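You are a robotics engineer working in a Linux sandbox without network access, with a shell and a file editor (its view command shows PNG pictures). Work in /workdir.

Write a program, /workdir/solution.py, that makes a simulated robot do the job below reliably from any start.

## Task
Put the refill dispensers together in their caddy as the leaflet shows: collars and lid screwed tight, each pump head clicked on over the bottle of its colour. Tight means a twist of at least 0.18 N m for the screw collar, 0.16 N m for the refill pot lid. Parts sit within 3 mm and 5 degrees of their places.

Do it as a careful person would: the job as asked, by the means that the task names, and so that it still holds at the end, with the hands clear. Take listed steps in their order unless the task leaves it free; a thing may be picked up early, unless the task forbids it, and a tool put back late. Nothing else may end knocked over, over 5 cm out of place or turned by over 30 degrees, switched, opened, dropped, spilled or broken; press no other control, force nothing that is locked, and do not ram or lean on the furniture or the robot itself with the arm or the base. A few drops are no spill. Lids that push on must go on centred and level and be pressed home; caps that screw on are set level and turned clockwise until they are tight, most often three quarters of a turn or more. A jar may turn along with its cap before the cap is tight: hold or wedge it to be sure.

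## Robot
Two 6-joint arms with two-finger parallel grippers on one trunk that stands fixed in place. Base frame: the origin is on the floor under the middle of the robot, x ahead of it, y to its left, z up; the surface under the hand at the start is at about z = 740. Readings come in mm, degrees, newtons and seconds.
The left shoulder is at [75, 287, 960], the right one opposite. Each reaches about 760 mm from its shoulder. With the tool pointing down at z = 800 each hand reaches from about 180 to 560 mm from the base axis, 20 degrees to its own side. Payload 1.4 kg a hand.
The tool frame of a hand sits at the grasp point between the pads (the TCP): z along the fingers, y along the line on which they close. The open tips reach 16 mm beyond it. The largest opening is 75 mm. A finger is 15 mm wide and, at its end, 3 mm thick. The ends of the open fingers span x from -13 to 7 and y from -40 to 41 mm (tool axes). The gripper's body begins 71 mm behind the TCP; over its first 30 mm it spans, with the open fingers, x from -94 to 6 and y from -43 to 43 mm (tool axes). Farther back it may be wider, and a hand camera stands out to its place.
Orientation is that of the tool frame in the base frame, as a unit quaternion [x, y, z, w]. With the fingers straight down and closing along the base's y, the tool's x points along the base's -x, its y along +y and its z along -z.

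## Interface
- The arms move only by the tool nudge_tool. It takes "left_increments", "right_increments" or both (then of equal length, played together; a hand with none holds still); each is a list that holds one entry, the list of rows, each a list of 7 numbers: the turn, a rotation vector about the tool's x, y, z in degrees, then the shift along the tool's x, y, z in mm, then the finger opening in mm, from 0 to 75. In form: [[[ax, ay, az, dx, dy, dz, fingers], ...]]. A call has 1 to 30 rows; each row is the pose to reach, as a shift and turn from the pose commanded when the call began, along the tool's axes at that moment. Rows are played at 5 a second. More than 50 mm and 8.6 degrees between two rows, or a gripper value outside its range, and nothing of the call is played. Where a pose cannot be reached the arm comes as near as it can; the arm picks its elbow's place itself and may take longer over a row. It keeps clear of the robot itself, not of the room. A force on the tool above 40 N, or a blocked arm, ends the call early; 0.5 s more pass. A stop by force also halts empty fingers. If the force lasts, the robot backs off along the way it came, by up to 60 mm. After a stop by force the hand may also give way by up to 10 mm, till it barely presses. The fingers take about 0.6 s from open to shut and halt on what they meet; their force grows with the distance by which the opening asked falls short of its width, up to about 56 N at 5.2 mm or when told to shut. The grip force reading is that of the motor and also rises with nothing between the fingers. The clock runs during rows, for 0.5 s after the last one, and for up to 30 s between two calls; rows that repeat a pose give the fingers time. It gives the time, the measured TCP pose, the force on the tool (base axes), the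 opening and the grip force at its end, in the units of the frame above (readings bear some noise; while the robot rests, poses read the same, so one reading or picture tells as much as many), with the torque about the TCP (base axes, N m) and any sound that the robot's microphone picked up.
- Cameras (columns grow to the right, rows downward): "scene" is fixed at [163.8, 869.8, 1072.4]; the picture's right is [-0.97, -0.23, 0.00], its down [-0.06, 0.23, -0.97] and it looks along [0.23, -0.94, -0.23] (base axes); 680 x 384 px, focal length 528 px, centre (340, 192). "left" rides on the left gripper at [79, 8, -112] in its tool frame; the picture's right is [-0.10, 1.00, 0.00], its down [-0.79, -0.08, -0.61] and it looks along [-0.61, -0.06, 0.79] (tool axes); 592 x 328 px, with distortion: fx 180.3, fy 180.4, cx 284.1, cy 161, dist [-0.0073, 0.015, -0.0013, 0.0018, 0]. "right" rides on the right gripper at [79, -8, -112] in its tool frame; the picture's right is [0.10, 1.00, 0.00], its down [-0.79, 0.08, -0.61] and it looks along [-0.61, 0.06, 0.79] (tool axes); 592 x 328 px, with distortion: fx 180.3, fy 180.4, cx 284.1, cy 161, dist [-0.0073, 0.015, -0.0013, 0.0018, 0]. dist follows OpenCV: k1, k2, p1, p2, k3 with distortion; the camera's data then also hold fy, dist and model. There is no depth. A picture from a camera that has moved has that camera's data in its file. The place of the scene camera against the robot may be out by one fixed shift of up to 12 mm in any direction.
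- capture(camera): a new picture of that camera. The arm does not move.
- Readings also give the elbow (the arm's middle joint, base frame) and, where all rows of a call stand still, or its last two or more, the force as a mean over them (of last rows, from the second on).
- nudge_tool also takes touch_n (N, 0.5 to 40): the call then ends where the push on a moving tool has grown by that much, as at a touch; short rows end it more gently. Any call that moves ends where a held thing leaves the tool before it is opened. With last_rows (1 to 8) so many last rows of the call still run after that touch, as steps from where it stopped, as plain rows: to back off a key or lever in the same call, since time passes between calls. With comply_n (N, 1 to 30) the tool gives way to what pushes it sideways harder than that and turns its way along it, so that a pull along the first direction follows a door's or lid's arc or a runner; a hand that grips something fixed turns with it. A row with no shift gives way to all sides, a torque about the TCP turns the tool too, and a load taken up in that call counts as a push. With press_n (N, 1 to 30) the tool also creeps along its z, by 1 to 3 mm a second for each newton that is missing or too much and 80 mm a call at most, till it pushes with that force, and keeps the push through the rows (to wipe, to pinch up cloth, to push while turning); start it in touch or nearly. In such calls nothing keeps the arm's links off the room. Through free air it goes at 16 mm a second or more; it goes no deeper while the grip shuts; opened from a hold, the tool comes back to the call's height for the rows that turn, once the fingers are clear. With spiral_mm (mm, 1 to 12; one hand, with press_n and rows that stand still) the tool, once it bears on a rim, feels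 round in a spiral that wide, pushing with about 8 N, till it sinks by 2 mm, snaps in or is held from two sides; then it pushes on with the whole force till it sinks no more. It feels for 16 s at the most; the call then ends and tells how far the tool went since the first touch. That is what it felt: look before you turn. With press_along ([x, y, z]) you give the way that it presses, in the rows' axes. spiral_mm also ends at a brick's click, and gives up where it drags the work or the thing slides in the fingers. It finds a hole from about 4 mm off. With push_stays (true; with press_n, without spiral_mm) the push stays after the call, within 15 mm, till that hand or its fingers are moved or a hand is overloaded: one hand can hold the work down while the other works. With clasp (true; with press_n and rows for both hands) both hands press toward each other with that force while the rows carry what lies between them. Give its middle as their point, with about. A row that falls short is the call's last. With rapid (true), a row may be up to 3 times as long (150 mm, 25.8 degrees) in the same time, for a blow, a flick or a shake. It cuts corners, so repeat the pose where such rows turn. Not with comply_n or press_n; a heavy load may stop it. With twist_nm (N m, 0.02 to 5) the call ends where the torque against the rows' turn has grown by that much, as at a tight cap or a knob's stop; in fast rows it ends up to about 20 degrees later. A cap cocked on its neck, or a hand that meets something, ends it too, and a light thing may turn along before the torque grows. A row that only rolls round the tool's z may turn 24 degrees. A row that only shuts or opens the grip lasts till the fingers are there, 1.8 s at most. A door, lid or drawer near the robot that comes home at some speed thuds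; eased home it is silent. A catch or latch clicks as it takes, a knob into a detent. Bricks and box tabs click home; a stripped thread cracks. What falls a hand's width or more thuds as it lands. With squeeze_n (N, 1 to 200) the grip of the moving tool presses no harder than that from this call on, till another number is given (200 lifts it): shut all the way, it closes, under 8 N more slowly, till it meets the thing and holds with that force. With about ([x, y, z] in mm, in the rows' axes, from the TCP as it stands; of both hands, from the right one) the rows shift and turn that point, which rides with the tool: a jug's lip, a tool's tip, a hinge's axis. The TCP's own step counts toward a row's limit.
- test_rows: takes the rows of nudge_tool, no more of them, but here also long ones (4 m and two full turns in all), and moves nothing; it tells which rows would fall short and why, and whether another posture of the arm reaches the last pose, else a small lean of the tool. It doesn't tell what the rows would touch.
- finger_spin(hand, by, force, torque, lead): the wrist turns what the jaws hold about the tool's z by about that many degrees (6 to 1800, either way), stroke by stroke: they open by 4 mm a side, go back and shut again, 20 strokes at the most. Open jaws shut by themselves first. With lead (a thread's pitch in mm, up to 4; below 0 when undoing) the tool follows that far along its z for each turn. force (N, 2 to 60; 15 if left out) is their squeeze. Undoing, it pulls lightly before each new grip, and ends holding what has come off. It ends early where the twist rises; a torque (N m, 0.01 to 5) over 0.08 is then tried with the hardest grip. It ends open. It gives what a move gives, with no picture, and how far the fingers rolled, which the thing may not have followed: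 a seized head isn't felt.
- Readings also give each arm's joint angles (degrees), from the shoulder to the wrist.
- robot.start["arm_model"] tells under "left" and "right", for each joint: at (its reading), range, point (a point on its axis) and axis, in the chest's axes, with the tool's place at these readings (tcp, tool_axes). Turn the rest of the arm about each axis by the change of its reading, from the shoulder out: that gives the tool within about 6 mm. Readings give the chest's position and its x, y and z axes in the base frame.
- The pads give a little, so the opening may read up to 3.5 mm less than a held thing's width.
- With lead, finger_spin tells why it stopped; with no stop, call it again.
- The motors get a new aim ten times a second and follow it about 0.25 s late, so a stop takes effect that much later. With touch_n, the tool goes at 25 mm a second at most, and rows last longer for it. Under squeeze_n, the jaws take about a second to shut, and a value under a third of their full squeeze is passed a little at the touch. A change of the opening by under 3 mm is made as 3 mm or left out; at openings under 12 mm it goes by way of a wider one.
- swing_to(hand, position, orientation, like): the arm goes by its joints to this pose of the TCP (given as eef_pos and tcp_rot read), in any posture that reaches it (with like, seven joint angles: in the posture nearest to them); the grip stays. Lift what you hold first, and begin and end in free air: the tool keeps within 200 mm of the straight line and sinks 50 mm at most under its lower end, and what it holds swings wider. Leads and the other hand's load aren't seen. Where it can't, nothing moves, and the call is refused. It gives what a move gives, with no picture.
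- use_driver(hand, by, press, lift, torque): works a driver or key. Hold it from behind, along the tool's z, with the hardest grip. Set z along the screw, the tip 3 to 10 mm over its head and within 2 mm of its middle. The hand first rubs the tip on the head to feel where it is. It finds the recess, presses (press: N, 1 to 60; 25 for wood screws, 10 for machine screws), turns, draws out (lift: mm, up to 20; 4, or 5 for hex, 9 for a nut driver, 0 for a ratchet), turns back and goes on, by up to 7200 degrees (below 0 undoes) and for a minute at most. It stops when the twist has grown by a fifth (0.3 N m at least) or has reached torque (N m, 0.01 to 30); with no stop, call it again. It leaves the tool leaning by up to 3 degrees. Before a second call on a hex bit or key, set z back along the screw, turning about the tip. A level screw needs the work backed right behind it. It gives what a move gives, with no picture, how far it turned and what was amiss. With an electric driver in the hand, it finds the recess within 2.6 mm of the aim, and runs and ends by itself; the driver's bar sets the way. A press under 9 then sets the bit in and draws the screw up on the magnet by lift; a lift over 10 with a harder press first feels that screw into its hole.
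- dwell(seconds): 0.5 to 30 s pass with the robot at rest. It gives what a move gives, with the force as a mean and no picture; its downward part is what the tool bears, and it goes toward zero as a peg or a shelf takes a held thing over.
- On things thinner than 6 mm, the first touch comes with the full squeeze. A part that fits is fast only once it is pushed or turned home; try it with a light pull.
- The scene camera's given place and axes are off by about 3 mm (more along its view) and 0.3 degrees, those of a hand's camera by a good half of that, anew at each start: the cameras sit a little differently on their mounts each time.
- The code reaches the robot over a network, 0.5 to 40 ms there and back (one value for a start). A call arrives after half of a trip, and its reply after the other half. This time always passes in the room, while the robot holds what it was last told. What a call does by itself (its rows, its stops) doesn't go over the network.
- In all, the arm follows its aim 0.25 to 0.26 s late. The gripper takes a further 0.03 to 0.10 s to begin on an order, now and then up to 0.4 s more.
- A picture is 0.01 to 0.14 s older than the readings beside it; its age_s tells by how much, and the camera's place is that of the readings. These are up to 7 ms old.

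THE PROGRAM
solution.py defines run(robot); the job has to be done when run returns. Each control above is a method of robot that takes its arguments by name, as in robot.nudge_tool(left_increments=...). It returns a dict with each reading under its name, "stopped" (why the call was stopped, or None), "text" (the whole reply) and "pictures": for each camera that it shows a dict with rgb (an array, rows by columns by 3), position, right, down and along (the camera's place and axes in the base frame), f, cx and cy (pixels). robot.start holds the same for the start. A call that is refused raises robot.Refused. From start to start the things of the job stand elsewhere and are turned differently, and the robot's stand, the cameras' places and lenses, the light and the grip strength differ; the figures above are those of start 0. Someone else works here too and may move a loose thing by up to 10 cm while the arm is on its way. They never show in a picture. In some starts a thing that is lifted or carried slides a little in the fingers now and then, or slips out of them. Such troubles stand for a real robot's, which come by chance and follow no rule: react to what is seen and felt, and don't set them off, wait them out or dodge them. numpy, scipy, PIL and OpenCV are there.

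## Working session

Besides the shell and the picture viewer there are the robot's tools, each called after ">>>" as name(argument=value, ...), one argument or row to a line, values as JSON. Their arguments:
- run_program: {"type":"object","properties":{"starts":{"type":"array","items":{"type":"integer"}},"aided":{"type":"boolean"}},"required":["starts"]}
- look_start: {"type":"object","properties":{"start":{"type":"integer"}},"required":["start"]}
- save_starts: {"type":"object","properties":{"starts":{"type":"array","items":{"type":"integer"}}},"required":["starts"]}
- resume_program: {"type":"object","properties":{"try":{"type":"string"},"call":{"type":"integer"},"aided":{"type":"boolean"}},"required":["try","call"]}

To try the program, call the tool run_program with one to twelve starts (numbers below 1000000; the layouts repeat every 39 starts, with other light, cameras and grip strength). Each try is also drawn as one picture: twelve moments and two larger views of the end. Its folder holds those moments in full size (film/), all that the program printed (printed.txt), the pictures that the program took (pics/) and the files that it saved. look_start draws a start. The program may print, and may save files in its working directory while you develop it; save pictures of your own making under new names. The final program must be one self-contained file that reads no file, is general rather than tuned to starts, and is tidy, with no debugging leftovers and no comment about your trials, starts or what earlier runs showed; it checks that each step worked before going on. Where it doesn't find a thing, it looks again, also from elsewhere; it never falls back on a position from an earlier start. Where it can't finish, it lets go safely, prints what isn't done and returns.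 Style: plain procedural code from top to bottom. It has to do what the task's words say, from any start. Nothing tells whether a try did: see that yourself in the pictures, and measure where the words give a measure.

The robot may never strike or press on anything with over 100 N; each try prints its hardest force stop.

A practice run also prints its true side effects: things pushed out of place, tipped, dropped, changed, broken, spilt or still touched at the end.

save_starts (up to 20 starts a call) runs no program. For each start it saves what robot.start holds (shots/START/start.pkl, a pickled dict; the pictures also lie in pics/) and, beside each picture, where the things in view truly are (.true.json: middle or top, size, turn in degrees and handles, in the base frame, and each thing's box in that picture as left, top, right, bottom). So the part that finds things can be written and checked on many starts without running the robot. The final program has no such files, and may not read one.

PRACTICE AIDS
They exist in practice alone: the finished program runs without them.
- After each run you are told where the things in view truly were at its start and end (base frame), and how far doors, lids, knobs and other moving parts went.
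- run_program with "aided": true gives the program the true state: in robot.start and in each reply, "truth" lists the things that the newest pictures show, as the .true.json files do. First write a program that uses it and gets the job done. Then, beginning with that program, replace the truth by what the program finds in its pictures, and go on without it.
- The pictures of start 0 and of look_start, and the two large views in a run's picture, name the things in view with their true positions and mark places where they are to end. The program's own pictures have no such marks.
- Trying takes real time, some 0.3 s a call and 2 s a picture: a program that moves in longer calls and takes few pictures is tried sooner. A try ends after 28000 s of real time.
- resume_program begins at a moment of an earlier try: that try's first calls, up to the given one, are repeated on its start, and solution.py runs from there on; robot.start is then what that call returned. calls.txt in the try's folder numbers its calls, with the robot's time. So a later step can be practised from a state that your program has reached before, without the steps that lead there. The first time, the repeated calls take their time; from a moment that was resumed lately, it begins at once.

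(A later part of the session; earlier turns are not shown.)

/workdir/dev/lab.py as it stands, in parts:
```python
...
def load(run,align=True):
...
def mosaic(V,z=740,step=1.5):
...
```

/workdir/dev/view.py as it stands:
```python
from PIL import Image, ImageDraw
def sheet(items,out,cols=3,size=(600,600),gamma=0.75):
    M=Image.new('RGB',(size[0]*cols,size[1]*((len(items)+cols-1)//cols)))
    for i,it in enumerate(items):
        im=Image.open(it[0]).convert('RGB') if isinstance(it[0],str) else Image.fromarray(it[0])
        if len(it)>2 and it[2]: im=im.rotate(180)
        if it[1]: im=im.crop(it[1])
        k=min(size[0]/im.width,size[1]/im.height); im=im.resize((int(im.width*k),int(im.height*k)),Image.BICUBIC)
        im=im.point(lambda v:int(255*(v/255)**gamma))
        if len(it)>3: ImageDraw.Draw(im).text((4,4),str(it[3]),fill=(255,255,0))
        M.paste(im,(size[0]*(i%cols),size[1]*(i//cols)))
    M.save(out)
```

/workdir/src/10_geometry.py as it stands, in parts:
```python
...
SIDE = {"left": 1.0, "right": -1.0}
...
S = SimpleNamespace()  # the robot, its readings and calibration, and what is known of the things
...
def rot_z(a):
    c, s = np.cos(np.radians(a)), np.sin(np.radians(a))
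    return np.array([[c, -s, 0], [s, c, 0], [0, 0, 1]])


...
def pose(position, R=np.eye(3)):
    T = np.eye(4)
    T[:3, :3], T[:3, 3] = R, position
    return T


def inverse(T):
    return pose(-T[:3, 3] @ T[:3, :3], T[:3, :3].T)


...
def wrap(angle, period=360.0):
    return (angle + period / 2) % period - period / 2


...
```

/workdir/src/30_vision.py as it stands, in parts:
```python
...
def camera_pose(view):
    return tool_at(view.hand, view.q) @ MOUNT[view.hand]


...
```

>>> run_program(
  starts=[0,2,4,6,8,9,10,15,16,17,26,30],
  aided=true,
)

```text
start 0: the program ran to its end; ended at 101 s after 58 calls; force stops 0; side effects: none; picture: runs/022_start0/film.png
truly, at the start (base frame, mm): bottle caddy middle [355.0, 92.0, 755.0], turned 122.0 degrees; cleanser dispenser middle [424.0, 272.0, 796.0], turned -136.0 degrees; pump insert middle [412.0, -140.0, 812.0], turned -86.0 degrees; toner dispenser middle [410.0, 415.0, 795.0], turned -90.0 degrees; pump insert middle [417.0, -210.0, 812.0], turned -86.0 degrees; lotion dispenser middle [518.0, 269.0, 787.0], turned -94.0 degrees; pump insert middle [421.0, -279.0, 812.0], turned -86.0 degrees; refill pot middle [299.0, 331.0, 776.0], turned -112.0 degrees; screw collar middle [342.0, -145.0, 756.0], turned -86.0 degrees; pump head middle [351.0, -293.0, 757.0], turned -136.0 degrees; screw collar middle [526.0, -304.0, 748.0], turned -88.0 degrees; pump head middle [347.0, -232.0, 757.0], turned 159.0 degrees; screw collar middle [513.0, -156.0, 748.0], turned -93.0 degrees; pump head middle [246.0, -131.0, 757.0], turned -86.0 degrees; refill pot lid middle [430.0, 351.0, 756.0], turned -168.0 degrees; pump board middle [352.0, -214.0, 789.0], turned -86.0 degrees
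truly, at the end (base frame, mm): bottle caddy middle [355.0, 92.0, 755.0], turned 122.0 degrees; cleanser dispenser middle [424.0, 272.0, 796.0], turned -136.0 degrees; pump insert middle [412.0, -140.0, 812.0], turned -86.0 degrees; toner dispenser middle [410.0, 415.0, 795.0], turned -90.0 degrees; pump insert middle [417.0, -210.0, 812.0], turned -86.0 degrees; lotion dispenser middle [518.0, 269.0, 787.0], turned -94.0 degrees; pump insert middle [421.0, -279.0, 812.0], turned -86.0 degrees; refill pot middle [299.0, 331.0, 776.0], turned -112.0 degrees; screw collar middle [342.0, -145.0, 756.0], turned -86.0 degrees; pump head middle [351.0, -293.0, 757.0], turned -136.0 degrees; screw collar middle [526.0, -304.0, 748.0], turned -88.0 degrees; pump head middle [347.0, -232.0, 757.0], turned 159.0 degrees; screw collar middle [513.0, -156.0, 748.0], turned -93.0 degrees; pump head middle [246.0, -131.0, 757.0], turned -86.0 degrees; refill pot lid middle [430.0, 351.0, 756.0], turned -168.0 degrees; bottle board middle [365.0, 350.0, 745.0], turned -90.0 degrees
calibration ['r', 'l', 'r', 'l', 'l', 'r', 'l', 'r', 'l', 'l', 'l', 'l', 'l', 'l', 'r', 'r', 'r', 'r', 'r', 'r'] [0.72 0.57 0.81 0.45 0.83 0.35 0.48 1.47 0.41 0.52 0.55 1.46 1.01 0.44 0.52 0.85 1.03 1.37 0.75 0.54]
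[347.21  89.89 740.  ] 120.71426880141706 [355.0, 92.0, 755.0] 122.0 9.751019819

start 2: the program ran to its end; ended at 104 s after 58 calls; force stops 0; side effects: none; picture: runs/022_start2/film.png
truly, at the start (base frame, mm): bottle caddy middle [420.0, 30.0, 755.0], turned -161.0 degrees; cleanser dispenser middle [444.0, 173.0, 795.0], turned -123.0 degrees; pump insert middle [480.0, -235.0, 812.0], turned -90.0 degrees; toner dispenser middle [452.0, 295.0, 795.0], turned 29.0 degrees; pump insert middle [480.0, -305.0, 812.0], turned -90.0 degrees; lotion dispenser middle [570.0, 224.0, 787.0], turned -70.0 degrees; pump insert middle [480.0, -375.0, 812.0], turned -90.0 degrees; refill pot middle [370.0, 290.0, 776.0], turned -90.0 degrees; screw collar middle [410.0, -235.0, 756.0], turned -90.0 degrees; pump head middle [358.0, -253.0, 757.0], turned 95.0 degrees; screw collar middle [413.0, -281.0, 756.0], turned -10.0 degrees; pump head middle [433.0, -386.0, 757.0], turned -110.0 degrees; screw collar middle [572.0, -331.0, 748.0], turned -74.0 degrees; pump head middle [308.0, -422.0, 749.0], turned -143.0 degrees; refill pot lid middle [376.0, 216.0, 756.0], turned -73.0 degrees; bottle board middle [415.0, 250.0, 745.0], turned -90.0 degrees
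truly, at the end (base frame, mm): bottle caddy middle [420.0, 30.0, 755.0], turned -161.0 degrees; cleanser dispenser middle [444.0, 173.0, 795.0], turned -123.0 degrees; pump insert middle [480.0, -235.0, 812.0], turned -90.0 degrees; toner dispenser middle [452.0, 295.0, 795.0], turned 29.0 degrees; pump insert middle [480.0, -305.0, 812.0], turned -90.0 degrees; lotion dispenser middle [570.0, 224.0, 787.0], turned -70.0 degrees; pump insert middle [480.0, -375.0, 812.0], turned -90.0 degrees; refill pot middle [370.0, 290.0, 776.0], turned -90.0 degrees; screw collar middle [410.0, -235.0, 756.0], turned -90.0 degrees; pump head middle [358.0, -253.0, 757.0], turned 95.0 degrees; screw collar middle [413.0, -281.0, 756.0], turned -10.0 degrees; pump head middle [433.0, -386.0, 757.0], turned -110.0 degrees; screw collar middle [572.0, -331.0, 748.0], turned -74.0 degrees; pump head middle [308.0, -422.0, 749.0], turned -143.0 degrees; refill pot lid middle [376.0, 216.0, 756.0], turned -73.0 degrees; pump board middle [415.0, -305.0, 789.0], turned -90.0 degrees
calibration ['r', 'r', 'l', 'r', 'r', 'l', 'l', 'l', 'r', 'l', 'l', 'l', 'l', 'l', 'l', 'l', 'r', 'r', 'r', 'r', 'r', 'r'] [0.68 0.27 0.41 0.52 0.34 0.62 0.8  1.22 0.44 0.92 0.86 0.51 0.58 1.71 0.6  0.49 0.51 0.57 0.69 0.97 0.31 0.4 ]
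[421.55  33.14 740.  ] 19.67229709779248 [420.0, 30.0, 755.0] -161.0 10.186551599

start 4: the program ran to its end; ended at 100 s after 58 calls; force stops 0; side effects: none; picture: runs/022_start4/film.png
truly, at the start (base frame, mm): bottle caddy middle [429.0, 3.0, 755.0], turned -148.0 degrees; cleanser dispenser middle [460.0, 235.0, 795.0], turned -90.0 degrees; pump insert middle [480.0, -185.0, 812.0], turned -90.0 degrees; toner dispenser middle [460.0, 365.0, 795.0], turned -90.0 degrees; pump insert middle [480.0, -255.0, 812.0], turned -90.0 degrees; lotion dispenser middle [561.0, 307.0, 787.0], turned 66.0 degrees; pump insert middle [480.0, -325.0, 812.0], turned -90.0 degrees; refill pot middle [370.0, 340.0, 776.0], turned -90.0 degrees; screw collar middle [342.0, -197.0, 756.0], turned 33.0 degrees; pump head middle [346.0, -255.0, 757.0], turned -90.0 degrees; screw collar middle [434.0, -275.0, 756.0], turned 146.0 degrees; screw collar middle [574.0, -233.0, 748.0], turned -174.0 degrees; pump head middle [323.0, -387.0, 749.0], turned 17.0 degrees; refill pot lid middle [539.0, 170.0, 748.0], turned 52.0 degrees; pump board middle [415.0, -255.0, 789.0], turned -90.0 degrees; bottle board middle [415.0, 300.0, 745.0], turned -90.0 degrees
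truly, at the end (base frame, mm): bottle caddy middle [429.0, 3.0, 755.0], turned -148.0 degrees; cleanser dispenser middle [460.0, 235.0, 795.0], turned -90.0 degrees; pump insert middle [480.0, -185.0, 812.0], turned -90.0 degrees; toner dispenser middle [460.0, 365.0, 795.0], turned -90.0 degrees; pump insert middle [480.0, -255.0, 812.0], turned -90.0 degrees; lotion dispenser middle [561.0, 307.0, 787.0], turned 66.0 degrees; pump insert middle [480.0, -325.0, 812.0], turned -90.0 degrees; refill pot middle [370.0, 340.0, 776.0], turned -90.0 degrees; screw collar middle [342.0, -197.0, 756.0], turned 33.0 degrees; pump head middle [346.0, -255.0, 757.0], turned -90.0 degrees; screw collar middle [434.0, -275.0, 756.0], turned 146.0 degrees; pump head middle [558.0, -359.0, 749.0], turned -69.0 degrees; screw collar middle [574.0, -233.0, 748.0], turned -174.0 degrees; pump head middle [323.0, -387.0, 749.0], turned 17.0 degrees; refill pot lid middle [539.0, 170.0, 748.0], turned 52.0 degrees; pump board middle [415.0, -255.0, 789.0], turned -90.0 degrees
calibration ['r', 'r', 'r', 'l', 'r', 'l', 'l', 'l', 'r', 'l', 'l', 'l', 'l', 'l', 'l', 'l', 'r', 'r', 'r', 'r', 'r', 'r'] [0.9  0.41 0.73 0.41 0.78 0.77 0.9  0.83 0.57 0.81 0.51 0.61 0.91 1.65 0.76 0.61 0.64 0.72 0.56 0.66 0.4  0.56]
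[426.44  -1.29 740.  ] 31.289405029111816 [429.0, 3.0, 755.0] -148.0 10.091904761

start 6: the program ran to its end; ended at 99 s after 58 calls; force stops 0; side effects: none; picture: runs/022_start6/film.png
truly, at the start (base frame, mm): bottle caddy middle [471.0, -49.0, 755.0], turned -161.0 degrees; cleanser dispenser middle [616.0, 164.0, 787.0], turned 87.0 degrees; pump insert middle [527.0, -225.0, 812.0], turned -89.0 degrees; toner dispenser middle [488.0, 334.0, 795.0], turned -94.0 degrees; pump insert middle [528.0, -295.0, 812.0], turned -89.0 degrees; lotion dispenser middle [522.0, 215.0, 795.0], turned -144.0 degrees; pump insert middle [529.0, -365.0, 812.0], turned -89.0 degrees; refill pot middle [420.0, 290.0, 776.0], turned -90.0 degrees; screw collar middle [417.0, -217.0, 756.0], turned -28.0 degrees; pump head middle [438.0, -296.0, 757.0], turned -61.0 degrees; screw collar middle [385.0, -379.0, 756.0], turned 0.0 degrees; pump head middle [619.0, -314.0, 749.0], turned 57.0 degrees; screw collar middle [457.0, -345.0, 756.0], turned 32.0 degrees; pump head middle [366.0, -285.0, 757.0], turned -138.0 degrees; refill pot lid middle [431.0, 220.0, 756.0], turned -41.0 degrees; pump board middle [463.0, -296.0, 789.0], turned -89.0 degrees
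truly, at the end (base frame, mm): bottle caddy middle [471.0, -49.0, 755.0], turned -161.0 degrees; cleanser dispenser middle [616.0, 164.0, 787.0], turned 87.0 degrees; pump insert middle [527.0, -225.0, 812.0], turned -89.0 degrees; toner dispenser middle [488.0, 334.0, 795.0], turned -94.0 degrees; pump insert middle [528.0, -295.0, 812.0], turned -89.0 degrees; lotion dispenser middle [522.0, 215.0, 795.0], turned -144.0 degrees; pump insert middle [529.0, -365.0, 812.0], turned -89.0 degrees; refill pot middle [420.0, 290.0, 776.0], turned -90.0 degrees; screw collar middle [417.0, -217.0, 756.0], turned -28.0 degrees; pump head middle [438.0, -296.0, 757.0], turned -61.0 degrees; screw collar middle [385.0, -379.0, 756.0], turned 0.0 degrees; pump head middle [619.0, -314.0, 749.0], turned 57.0 degrees; screw collar middle [457.0, -345.0, 756.0], turned 32.0 degrees; pump head middle [366.0, -285.0, 757.0], turned -138.0 degrees; refill pot lid middle [431.0, 220.0, 756.0], turned -41.0 degrees; pump board middle [463.0, -296.0, 789.0], turned -89.0 degrees
calibration ['r', 'l', 'l', 'l', 'l', 'l', 'r', 'r', 'r', 'r', 'r', 'l', 'l', 'l', 'l', 'l', 'l', 'r', 'r', 'r', 'r', 'r', 'r'] [0.48 1.5  1.15 1.02 0.35 0.55 0.63 0.67 0.88 0.74 0.67 0.51 0.4  0.91 1.11 0.56 0.42 0.6  0.69 1.17 1.46 0.4  0.6 ]
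[475.69 -55.59 740.  ] 18.40834237132023 [471.0, -49.0, 755.0] -161.0 9.972034878

start 8: the program ran to its end; ended at 99 s after 58 calls; force stops 0; side effects: none; picture: runs/022_start8/film.png
truly, at the start (base frame, mm): bottle caddy middle [440.0, -71.0, 755.0], turned -81.0 degrees; cleanser dispenser middle [507.0, 227.0, 787.0], turned -50.0 degrees; pump insert middle [429.0, -290.0, 812.0], turned -91.0 degrees; toner dispenser middle [378.0, 278.0, 795.0], turned 6.0 degrees; lotion dispenser middle [524.0, 155.0, 787.0], turned -118.0 degrees; pump insert middle [425.0, -430.0, 812.0], turned -91.0 degrees; refill pot middle [345.0, 213.0, 776.0], turned -118.0 degrees; screw collar middle [334.0, -279.0, 756.0], turned -31.0 degrees; pump head middle [294.0, -357.0, 757.0], turned -91.0 degrees; pump head middle [382.0, -332.0, 757.0], turned -115.0 degrees; screw collar middle [362.0, -394.0, 756.0], turned 76.0 degrees; pump head middle [274.0, -268.0, 757.0], turned 42.0 degrees; refill pot lid middle [324.0, 129.0, 756.0], turned 56.0 degrees; pump board middle [362.0, -358.0, 789.0], turned -91.0 degrees; bottle board middle [365.0, 200.0, 745.0], turned -90.0 degrees; refill set leaflet middle [629.0, -139.0, 873.0], turned -85.0 degrees
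truly, at the end (base frame, mm): bottle caddy middle [440.0, -71.0, 755.0], turned -81.0 degrees; cleanser dispenser middle [507.0, 227.0, 787.0], turned -50.0 degrees; pump insert middle [429.0, -290.0, 812.0], turned -91.0 degrees; toner dispenser middle [378.0, 278.0, 795.0], turned 6.0 degrees; pump insert middle [427.0, -360.0, 812.0], turned -91.0 degrees; lotion dispenser middle [524.0, 155.0, 787.0], turned -118.0 degrees; pump insert middle [425.0, -430.0, 812.0], turned -91.0 degrees; refill pot middle [345.0, 213.0, 776.0], turned -118.0 degrees; screw collar middle [334.0, -279.0, 756.0], turned -31.0 degrees; pump head middle [294.0, -357.0, 757.0], turned -91.0 degrees; screw collar middle [499.0, -452.0, 748.0], turned 79.0 degrees; pump head middle [382.0, -332.0, 757.0], turned -115.0 degrees; screw collar middle [362.0, -394.0, 756.0], turned 76.0 degrees; pump head middle [274.0, -268.0, 757.0], turned 42.0 degrees; refill pot lid middle [324.0, 129.0, 756.0], turned 56.0 degrees; pump board middle [362.0, -358.0, 789.0], turned -91.0 degrees
calibration ['l', 'r', 'r', 'l', 'l', 'l', 'r', 'l', 'r', 'r', 'r', 'l', 'l', 'l', 'l', 'l', 'l', 'r', 'r', 'r', 'r', 'r', 'r'] [0.78 0.37 0.64 0.43 0.48 1.46 0.55 1.02 1.07 0.77 0.65 0.42 0.73 0.82 1.04 0.91 0.94 0.69 0.78 0.98 2.07 0.43 0.57]
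[437.95 -82.22 740.  ] 97.45108933230117 [440.0, -71.0, 755.0] -81.0 9.76698437

start 9: the program ran to its end; ended at 100 s after 58 calls; force stops 0; side effects: none; picture: runs/022_start9/film.png
truly, at the start (base frame, mm): bottle caddy middle [361.0, -5.0, 755.0], turned -5.0 degrees; cleanser dispenser middle [369.0, 214.0, 795.0], turned 65.0 degrees; pump insert middle [432.0, -190.0, 812.0], turned -95.0 degrees; toner dispenser middle [367.0, 353.0, 795.0], turned -178.0 degrees; pump insert middle [427.0, -260.0, 812.0], turned -95.0 degrees; lotion dispenser middle [290.0, 241.0, 795.0], turned -79.0 degrees; pump insert middle [421.0, -329.0, 812.0], turned -95.0 degrees; refill pot middle [504.0, 175.0, 768.0], turned 159.0 degrees; screw collar middle [327.0, -187.0, 756.0], turned 5.0 degrees; pump head middle [304.0, -277.0, 757.0], turned -96.0 degrees; screw collar middle [523.0, -325.0, 748.0], turned -6.0 degrees; pump head middle [380.0, -270.0, 757.0], turned 74.0 degrees; screw collar middle [351.0, -324.0, 756.0], turned -95.0 degrees; pump head middle [272.0, -203.0, 757.0], turned -58.0 degrees; refill pot lid middle [495.0, 311.0, 748.0], turned 94.0 degrees; pump board middle [362.0, -254.0, 789.0], turned -95.0 degrees
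truly, at the end (base frame, mm): bottle caddy middle [361.0, -5.0, 755.0], turned -5.0 degrees; cleanser dispenser middle [369.0, 214.0, 795.0], turned 65.0 degrees; pump insert middle [432.0, -190.0, 812.0], turned -95.0 degrees; toner dispenser middle [367.0, 353.0, 795.0], turned -178.0 degrees; pump insert middle [427.0, -260.0, 812.0], turned -95.0 degrees; lotion dispenser middle [290.0, 241.0, 795.0], turned -79.0 degrees; pump insert middle [421.0, -329.0, 812.0], turned -95.0 degrees; refill pot middle [504.0, 175.0, 768.0], turned 159.0 degrees; screw collar middle [327.0, -187.0, 756.0], turned 5.0 degrees; pump head middle [304.0, -277.0, 757.0], turned -96.0 degrees; screw collar middle [523.0, -325.0, 748.0], turned -6.0 degrees; pump head middle [380.0, -270.0, 757.0], turned 74.0 degrees; screw collar middle [351.0, -324.0, 756.0], turned -95.0 degrees; pump head middle [272.0, -203.0, 757.0], turned -58.0 degrees; refill pot lid middle [495.0, 311.0, 748.0], turned 94.0 degrees; bottle board middle [349.0, 289.0, 745.0], turned -89.0 degrees
calibration ['l', 'l', 'l', 'l', 'r', 'r', 'r', 'r', 'l', 'l', 'l', 'l', 'l', 'l', 'r', 'r', 'r', 'r', 'r', 'r'] [0.37 0.56 0.66 1.14 0.66 0.43 0.73 0.79 0.92 0.45 0.74 1.65 0.67 0.39 0.53 0.43 0.98 2.04 0.54 0.62]
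[367.15  -0.2  740.  ] 175.82137798827839 [361.0, -5.0, 755.0] -5.0 9.734426315

start 10: the program ran to its end; ended at 98 s after 58 calls; force stops 0; side effects: none; picture: runs/022_start10/film.png
truly, at the start (base frame, mm): bottle caddy middle [464.0, -113.0, 755.0], turned 14.0 degrees; cleanser dispenser middle [508.0, 120.0, 795.0], turned -94.0 degrees; pump insert middle [530.0, -285.0, 812.0], turned -90.0 degrees; toner dispenser middle [510.0, 265.0, 795.0], turned -90.0 degrees; pump insert middle [530.0, -355.0, 812.0], turned -90.0 degrees; lotion dispenser middle [614.0, 145.0, 787.0], turned 1.0 degrees; pump insert middle [530.0, -425.0, 812.0], turned -90.0 degrees; refill pot middle [420.0, 240.0, 776.0], turned -90.0 degrees; screw collar middle [460.0, -285.0, 756.0], turned -90.0 degrees; pump head middle [381.0, -356.0, 757.0], turned -145.0 degrees; screw collar middle [460.0, -355.0, 756.0], turned -90.0 degrees; pump head middle [463.0, -406.0, 757.0], turned 23.0 degrees; screw collar middle [619.0, -371.0, 748.0], turned 129.0 degrees; pump head middle [375.0, -283.0, 757.0], turned 172.0 degrees; refill pot lid middle [420.0, 160.0, 756.0], turned -90.0 degrees; pump board middle [465.0, -355.0, 789.0], turned -90.0 degrees
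truly, at the end (base frame, mm): bottle caddy middle [464.0, -113.0, 755.0], turned 14.0 degrees; cleanser dispenser middle [508.0, 120.0, 795.0], turned -94.0 degrees; pump insert middle [530.0, -285.0, 812.0], turned -90.0 degrees; toner dispenser middle [510.0, 265.0, 795.0], turned -90.0 degrees; pump insert middle [530.0, -355.0, 812.0], turned -90.0 degrees; lotion dispenser middle [614.0, 145.0, 787.0], turned 1.0 degrees; pump insert middle [530.0, -425.0, 812.0], turned -90.0 degrees; refill pot middle [420.0, 240.0, 776.0], turned -90.0 degrees; screw collar middle [460.0, -285.0, 756.0], turned -90.0 degrees; pump head middle [381.0, -356.0, 757.0], turned -145.0 degrees; screw collar middle [460.0, -355.0, 756.0], turned -90.0 degrees; pump head middle [463.0, -406.0, 757.0], turned 23.0 degrees; screw collar middle [619.0, -371.0, 748.0], turned 129.0 degrees; pump head middle [375.0, -283.0, 757.0], turned 172.0 degrees; refill pot lid middle [420.0, 160.0, 756.0], turned -90.0 degrees; pump board middle [465.0, -355.0, 789.0], turned -90.0 degrees
calibration ['r', 'r', 'l', 'r', 'l', 'l', 'l', 'r', 'l', 'l', 'l', 'l', 'l', 'l', 'l', 'r', 'r', 'r', 'r', 'r', 'r'] [ 0.94  0.41  0.53  0.44  1.61  0.55  2.13  0.22 48.53  0.57  0.67  0.79  1.52  1.02  0.45  0.67  0.75  0.59  0.86  0.56  0.86]
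[ 455.86 -120.75  740.  ] 12.188212773254342 [464.0, -113.0, 755.0] 14.0 9.571989536

start 15: the program ran to its end; ended at 102 s after 58 calls; force stops 0; side effects: none; picture: runs/022_start15/film.png
truly, at the start (base frame, mm): bottle caddy middle [401.0, 36.0, 755.0], turned -16.0 degrees; cleanser dispenser middle [355.0, 243.0, 795.0], turned -102.0 degrees; pump insert middle [480.0, -185.0, 812.0], turned -90.0 degrees; toner dispenser middle [460.0, 365.0, 795.0], turned -90.0 degrees; pump insert middle [480.0, -255.0, 812.0], turned -90.0 degrees; lotion dispenser middle [572.0, 338.0, 787.0], turned -150.0 degrees; pump insert middle [480.0, -325.0, 812.0], turned -90.0 degrees; refill pot middle [341.0, 325.0, 776.0], turned -92.0 degrees; screw collar middle [429.0, -174.0, 756.0], turned -36.0 degrees; pump head middle [398.0, -333.0, 757.0], turned 146.0 degrees; screw collar middle [339.0, -347.0, 756.0], turned 79.0 degrees; pump head middle [561.0, -354.0, 749.0], turned 144.0 degrees; screw collar middle [428.0, -248.0, 756.0], turned 75.0 degrees; pump head middle [377.0, -187.0, 757.0], turned 24.0 degrees; refill pot lid middle [401.0, 320.0, 756.0], turned -92.0 degrees; pump board middle [415.0, -255.0, 789.0], turned -90.0 degrees
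truly, at the end (base frame, mm): bottle caddy middle [401.0, 36.0, 755.0], turned -16.0 degrees; cleanser dispenser middle [355.0, 243.0, 795.0], turned -102.0 degrees; pump insert middle [480.0, -185.0, 812.0], turned -90.0 degrees; toner dispenser middle [460.0, 365.0, 795.0], turned -90.0 degrees; pump insert middle [480.0, -255.0, 812.0], turned -90.0 degrees; lotion dispenser middle [572.0, 338.0, 787.0], turned -150.0 degrees; pump insert middle [480.0, -325.0, 812.0], turned -90.0 degrees; refill pot middle [341.0, 325.0, 776.0], turned -92.0 degrees; screw collar middle [429.0, -174.0, 756.0], turned -36.0 degrees; pump head middle [398.0, -333.0, 757.0], turned 146.0 degrees; screw collar middle [339.0, -347.0, 756.0], turned 79.0 degrees; screw collar middle [428.0, -248.0, 756.0], turned 75.0 degrees; pump head middle [377.0, -187.0, 757.0], turned 24.0 degrees; refill pot lid middle [401.0, 320.0, 756.0], turned -92.0 degrees; bottle board middle [415.0, 300.0, 745.0], turned -90.0 degrees; pump board middle [415.0, -255.0, 789.0], turned -90.0 degrees
calibration ['l', 'l', 'l', 'l', 'r', 'r', 'r', 'r', 'r', 'l', 'l', 'l', 'l', 'l', 'l', 'l', 'r', 'r', 'r', 'r', 'r', 'r'] [0.52 0.72 0.4  0.65 0.47 0.52 1.04 0.91 0.55 1.13 0.45 0.61 0.5  1.83 0.76 0.53 0.56 0.59 0.93 1.37 0.68 0.6 ]
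[395.67  32.61 740.  ] 163.05879454156377 [401.0, 36.0, 755.0] -16.0 10.116003666

start 16: the program ran to its end; ended at 100 s after 58 calls; force stops 0; side effects: none; picture: runs/022_start16/film.png
truly, at the start (base frame, mm): bottle caddy middle [432.0, 40.0, 755.0], turned 149.0 degrees; cleanser dispenser middle [441.0, 281.0, 795.0], turned 95.0 degrees; pump insert middle [480.0, -135.0, 812.0], turned -90.0 degrees; toner dispenser middle [460.0, 415.0, 795.0], turned -90.0 degrees; pump insert middle [480.0, -205.0, 812.0], turned -90.0 degrees; lotion dispenser middle [361.0, 323.0, 795.0], turned 161.0 degrees; pump insert middle [480.0, -275.0, 812.0], turned -90.0 degrees; refill pot middle [370.0, 390.0, 776.0], turned -90.0 degrees; screw collar middle [410.0, -135.0, 756.0], turned -90.0 degrees; pump head middle [554.0, -194.0, 749.0], turned -11.0 degrees; screw collar middle [435.0, -185.0, 756.0], turned 1.0 degrees; pump head middle [336.0, -260.0, 757.0], turned -112.0 degrees; screw collar middle [420.0, -259.0, 756.0], turned -121.0 degrees; pump head middle [267.0, -195.0, 747.0], turned -103.0 degrees; refill pot lid middle [563.0, 299.0, 748.0], turned -74.0 degrees; pump board middle [415.0, -205.0, 789.0], turned -90.0 degrees
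truly, at the end (base frame, mm): bottle caddy middle [432.0, 40.0, 755.0], turned 149.0 degrees; cleanser dispenser middle [441.0, 281.0, 795.0], turned 95.0 degrees; pump insert middle [480.0, -135.0, 812.0], turned -90.0 degrees; toner dispenser middle [460.0, 415.0, 795.0], turned -90.0 degrees; pump insert middle [480.0, -205.0, 812.0], turned -90.0 degrees; lotion dispenser middle [361.0, 323.0, 795.0], turned 161.0 degrees; pump insert middle [480.0, -275.0, 812.0], turned -90.0 degrees; refill pot middle [370.0, 390.0, 776.0], turned -90.0 degrees; screw collar middle [410.0, -135.0, 756.0], turned -90.0 degrees; pump head middle [554.0, -194.0, 749.0], turned -11.0 degrees; screw collar middle [435.0, -185.0, 756.0], turned 1.0 degrees; pump head middle [336.0, -260.0, 757.0], turned -112.0 degrees; screw collar middle [420.0, -259.0, 756.0], turned -121.0 degrees; pump head middle [267.0, -195.0, 747.0], turned -103.0 degrees; refill pot lid middle [563.0, 299.0, 748.0], turned -74.0 degrees; bottle board middle [415.0, 350.0, 745.0], turned -90.0 degrees
calibration ['l', 'l', 'l', 'r', 'r', 'r', 'l', 'r', 'r', 'l', 'l', 'l', 'l', 'l', 'l', 'l', 'r', 'r', 'r', 'r', 'r', 'r'] [0.58 0.64 0.9  0.44 1.09 0.85 0.7  0.93 0.99 0.68 0.49 0.69 0.53 1.33 0.79 0.47 0.6  0.83 0.43 1.43 0.36 0.54]
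[445.5   37.75 740.  ] 148.84654517456644 [432.0, 40.0, 755.0] 149.0 9.743907315

start 17: the program ran to its end; ended at 98 s after 58 calls; force stops 0; side effects: none; picture: runs/022_start17/film.png
truly, at the start (base frame, mm): bottle caddy middle [445.0, -93.0, 755.0], turned -93.0 degrees; cleanser dispenser middle [510.0, 135.0, 795.0], turned -90.0 degrees; pump insert middle [530.0, -285.0, 812.0], turned -90.0 degrees; toner dispenser middle [510.0, 265.0, 795.0], turned -90.0 degrees; pump insert middle [530.0, -355.0, 812.0], turned -90.0 degrees; lotion dispenser middle [501.0, 189.0, 795.0], turned 5.0 degrees; pump insert middle [530.0, -425.0, 812.0], turned -90.0 degrees; refill pot middle [618.0, 143.0, 768.0], turned -145.0 degrees; screw collar middle [590.0, -486.0, 748.0], turned 2.0 degrees; pump head middle [450.0, -371.0, 757.0], turned 116.0 degrees; screw collar middle [610.0, -376.0, 748.0], turned -154.0 degrees; pump head middle [392.0, -410.0, 757.0], turned -152.0 degrees; screw collar middle [460.0, -425.0, 756.0], turned -90.0 degrees; pump head middle [382.0, -323.0, 757.0], turned 178.0 degrees; refill pot lid middle [410.0, 168.0, 756.0], turned 54.0 degrees; pump board middle [465.0, -355.0, 789.0], turned -90.0 degrees
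truly, at the end (base frame, mm): bottle caddy middle [445.0, -93.0, 755.0], turned -93.0 degrees; cleanser dispenser middle [510.0, 135.0, 795.0], turned -90.0 degrees; pump insert middle [530.0, -285.0, 812.0], turned -90.0 degrees; toner dispenser middle [510.0, 265.0, 795.0], turned -90.0 degrees; pump insert middle [530.0, -355.0, 812.0], turned -90.0 degrees; lotion dispenser middle [501.0, 189.0, 795.0], turned 5.0 degrees; pump insert middle [530.0, -425.0, 812.0], turned -90.0 degrees; refill pot middle [618.0, 143.0, 768.0], turned -145.0 degrees; screw collar middle [590.0, -486.0, 748.0], turned 2.0 degrees; pump head middle [450.0, -371.0, 757.0], turned 116.0 degrees; screw collar middle [610.0, -376.0, 748.0], turned -154.0 degrees; pump head middle [392.0, -410.0, 757.0], turned -152.0 degrees; screw collar middle [460.0, -425.0, 756.0], turned -90.0 degrees; pump head middle [382.0, -323.0, 757.0], turned 178.0 degrees; refill pot lid middle [410.0, 168.0, 756.0], turned 54.0 degrees; pump board middle [465.0, -355.0, 789.0], turned -90.0 degrees
calibration ['l', 'r', 'l', 'l', 'l', 'r', 'l', 'r', 'r', 'r', 'r', 'l', 'l', 'l', 'l', 'l', 'l', 'r', 'r', 'r', 'r', 'r', 'r'] [1.37 0.57 1.68 0.91 1.26 1.   0.96 1.01 0.56 1.05 0.83 1.15 0.34 0.72 1.32 0.7  0.76 0.77 0.73 1.06 1.91 0.69 0.36]
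[452.81 -81.82 740.  ] 88.27199084901436 [445.0, -93.0, 755.0] -93.0 9.739036661

start 26: the program ran to its end; ended at 99 s after 58 calls; force stops 0; side effects: none; picture: runs/022_start26/film.png
truly, at the start (base frame, mm): bottle caddy middle [470.0, 69.0, 755.0], turned -26.0 degrees; cleanser dispenser middle [526.0, 265.0, 795.0], turned -99.0 degrees; pump insert middle [530.0, -135.0, 812.0], turned -90.0 degrees; toner dispenser middle [470.0, 415.0, 795.0], turned 144.0 degrees; pump insert middle [530.0, -205.0, 812.0], turned -90.0 degrees; lotion dispenser middle [471.0, 259.0, 795.0], turned 174.0 degrees; pump insert middle [530.0, -275.0, 812.0], turned -90.0 degrees; refill pot middle [434.0, 345.0, 776.0], turned -22.0 degrees; screw collar middle [460.0, -135.0, 756.0], turned -90.0 degrees; pump head middle [385.0, -192.0, 757.0], turned -9.0 degrees; screw collar middle [624.0, -180.0, 748.0], turned -145.0 degrees; pump head middle [430.0, -232.0, 757.0], turned -138.0 degrees; pump head middle [503.0, -353.0, 747.0], turned 6.0 degrees; refill pot lid middle [410.0, 282.0, 756.0], turned -85.0 degrees; bottle board middle [491.0, 336.0, 745.0], turned -99.0 degrees
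truly, at the end (base frame, mm): bottle caddy middle [470.0, 69.0, 755.0], turned -26.0 degrees; cleanser dispenser middle [526.0, 265.0, 795.0], turned -99.0 degrees; pump insert middle [530.0, -135.0, 812.0], turned -90.0 degrees; toner dispenser middle [470.0, 415.0, 795.0], turned 144.0 degrees; pump insert middle [530.0, -205.0, 812.0], turned -90.0 degrees; lotion dispenser middle [471.0, 259.0, 795.0], turned 174.0 degrees; pump insert middle [530.0, -275.0, 812.0], turned -90.0 degrees; refill pot middle [434.0, 345.0, 776.0], turned -22.0 degrees; screw collar middle [460.0, -135.0, 756.0], turned -90.0 degrees; pump head middle [385.0, -192.0, 757.0], turned -9.0 degrees; screw collar middle [624.0, -180.0, 748.0], turned -145.0 degrees; pump head middle [430.0, -232.0, 757.0], turned -138.0 degrees; pump head middle [503.0, -353.0, 747.0], turned 6.0 degrees; refill pot lid middle [410.0, 282.0, 756.0], turned -85.0 degrees; bottle board middle [491.0, 336.0, 745.0], turned -99.0 degrees; pump board middle [465.0, -205.0, 789.0], turned -90.0 degrees
calibration ['l', 'r', 'r', 'r', 'l', 'r', 'l', 'l', 'r', 'l', 'l', 'l', 'l', 'l', 'l', 'l', 'l', 'r', 'r', 'r', 'r', 'r', 'r'] [ 0.37  1.21  1.15  0.6   0.59  1.57  0.26  0.88 59.81  0.82  1.16  0.6   0.84  0.42  1.38  0.79  0.46  1.44  0.99  0.98  1.17  1.36  0.85]
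[484.47  79.64 740.  ] 155.43311329446414 [470.0, 69.0, 755.0] -26.0 10.105118054

start 30: the program ran to its end; ended at 100 s after 58 calls; force stops 0; side effects: none; picture: runs/022_start30/film.png
truly, at the start (base frame, mm): bottle caddy middle [502.0, -14.0, 755.0], turned -90.0 degrees; cleanser dispenser middle [494.0, 221.0, 795.0], turned 161.0 degrees; pump insert middle [530.0, -235.0, 812.0], turned -90.0 degrees; toner dispenser middle [501.0, 332.0, 795.0], turned 13.0 degrees; pump insert middle [530.0, -305.0, 812.0], turned -90.0 degrees; lotion dispenser middle [604.0, 194.0, 787.0], turned 40.0 degrees; pump insert middle [530.0, -375.0, 812.0], turned -90.0 degrees; refill pot middle [407.0, 228.0, 776.0], turned -149.0 degrees; screw collar middle [474.0, -224.0, 756.0], turned -91.0 degrees; pump head middle [397.0, -267.0, 757.0], turned 48.0 degrees; screw collar middle [472.0, -287.0, 756.0], turned -117.0 degrees; pump head middle [620.0, -291.0, 749.0], turned -60.0 degrees; screw collar middle [627.0, -372.0, 748.0], turned -2.0 degrees; pump head middle [346.0, -283.0, 749.0], turned 177.0 degrees; refill pot lid middle [410.0, 116.0, 748.0], turned 165.0 degrees; pump board middle [465.0, -305.0, 789.0], turned -90.0 degrees
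truly, at the end (base frame, mm): bottle caddy middle [502.0, -14.0, 755.0], turned -90.0 degrees; cleanser dispenser middle [494.0, 221.0, 795.0], turned 161.0 degrees; pump insert middle [530.0, -235.0, 812.0], turned -90.0 degrees; toner dispenser middle [501.0, 332.0, 795.0], turned 13.0 degrees; pump insert middle [530.0, -305.0, 812.0], turned -90.0 degrees; lotion dispenser middle [604.0, 194.0, 787.0], turned 40.0 degrees; pump insert middle [530.0, -375.0, 812.0], turned -90.0 degrees; refill pot middle [407.0, 228.0, 776.0], turned -149.0 degrees; screw collar middle [474.0, -224.0, 756.0], turned -91.0 degrees; pump head middle [397.0, -267.0, 757.0], turned 48.0 degrees; screw collar middle [472.0, -287.0, 756.0], turned -117.0 degrees; pump head middle [620.0, -291.0, 749.0], turned -60.0 degrees; screw collar middle [627.0, -372.0, 748.0], turned -2.0 degrees; pump head middle [346.0, -283.0, 749.0], turned 177.0 degrees; refill pot lid middle [410.0, 116.0, 748.0], turned 165.0 degrees; pump board middle [465.0, -305.0, 789.0], turned -90.0 degrees
calibration ['r', 'l', 'l', 'l', 'l', 'l', 'r', 'r', 'l', 'l', 'l', 'l', 'l', 'l', 'r', 'r', 'r', 'r', 'r', 'r'] [ 0.55  1.24  0.62  0.9   0.96  0.81  1.73  0.67  0.41  0.27  0.91  1.27  0.85  0.38 12.36  0.85  0.86  1.31  0.6   0.47]
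[501.17 -29.44 740.  ] 88.58631922465075 [502.0, -14.0, 755.0] -90.0 9.734745924
```

```bash
cd /workdir; export OMP_NUM_THREADS=1 OPENBLAS_NUM_THREADS=1; cat > tmp/m.py <<'E'
exec(open('/workdir/dev/lab.py').read())
it=[]
for n in sys.argv[1:]:
    D,V=load(f'022_start{n}'); it.append((mosaic(V,745,1.7),None,False,n))
sheet(it,'/workdir/tmp/a.png',2,(765,412),.9)
E
python3 tmp/m.py 0 8 15 16 17 26 9 30
```

```text
numpy/_core/fromnumeric.py:3860: RuntimeWarning: Mean of empty slice.
  return _methods._mean(a, axis=axis, dtype=dtype,
numpy/_core/_methods.py:144: RuntimeWarning: invalid value encountered in scalar divide
  ret = ret.dtype.type(ret / rcount)
Traceback (most recent call last):
  File "/workdir/tmp/m.py", line 4, in <module>
    D,V=load(f'022_start{n}'); it.append((mosaic(V,745,1.7),None,False,n))
        ~~~~^^^^^^^^^^^^^^^^^
  File "<string>", line 38, in load
TypeError: 'numpy.float64' object does not support item assignment
```

View /workdir/tmp/a.png

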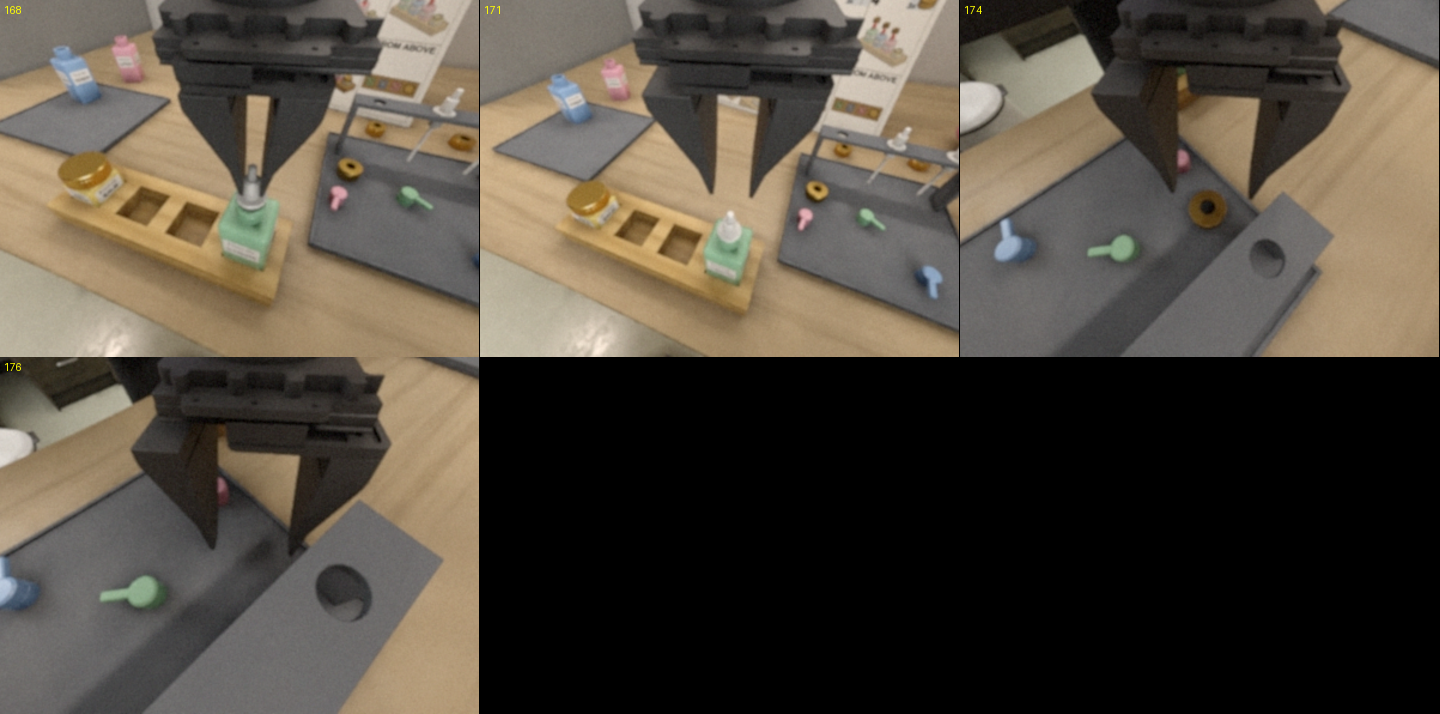

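```bash
cd /workdir; export OMP_NUM_THREADS=1 OPENBLAS_NUM_THREADS=1; cat >> dev/lab.py <<'E'
def load3(run):
    import re
    D,V=load(run,False); w=open(f'/workdir/runs/{run}/printed.txt').read().strip().split('\n')[-1]
    a=[float(x) for x in re.findall(r'-?\d+\.?\d*',w)]; t=D['truth']['bottle caddy'][0]
    T=pose(a[:3],rot_z(t['yaw']+wrap(a[3]-t['yaw'],180))); D['caddy']=pose([*t['centre'][:2],740],rot_z(t['yaw'])); A=D['caddy']@inverse(T)
    for h in SIDE: S.stand[h]=A@S.stand[h]
    for v in V: v.camera=camera_pose(v)
    return D,V
E
sed -i 's/load(f/load3(f/' tmp/m.py; python3 tmp/m.py 0 8 15 16 17 26 9 30
```

```text
(no output)
```

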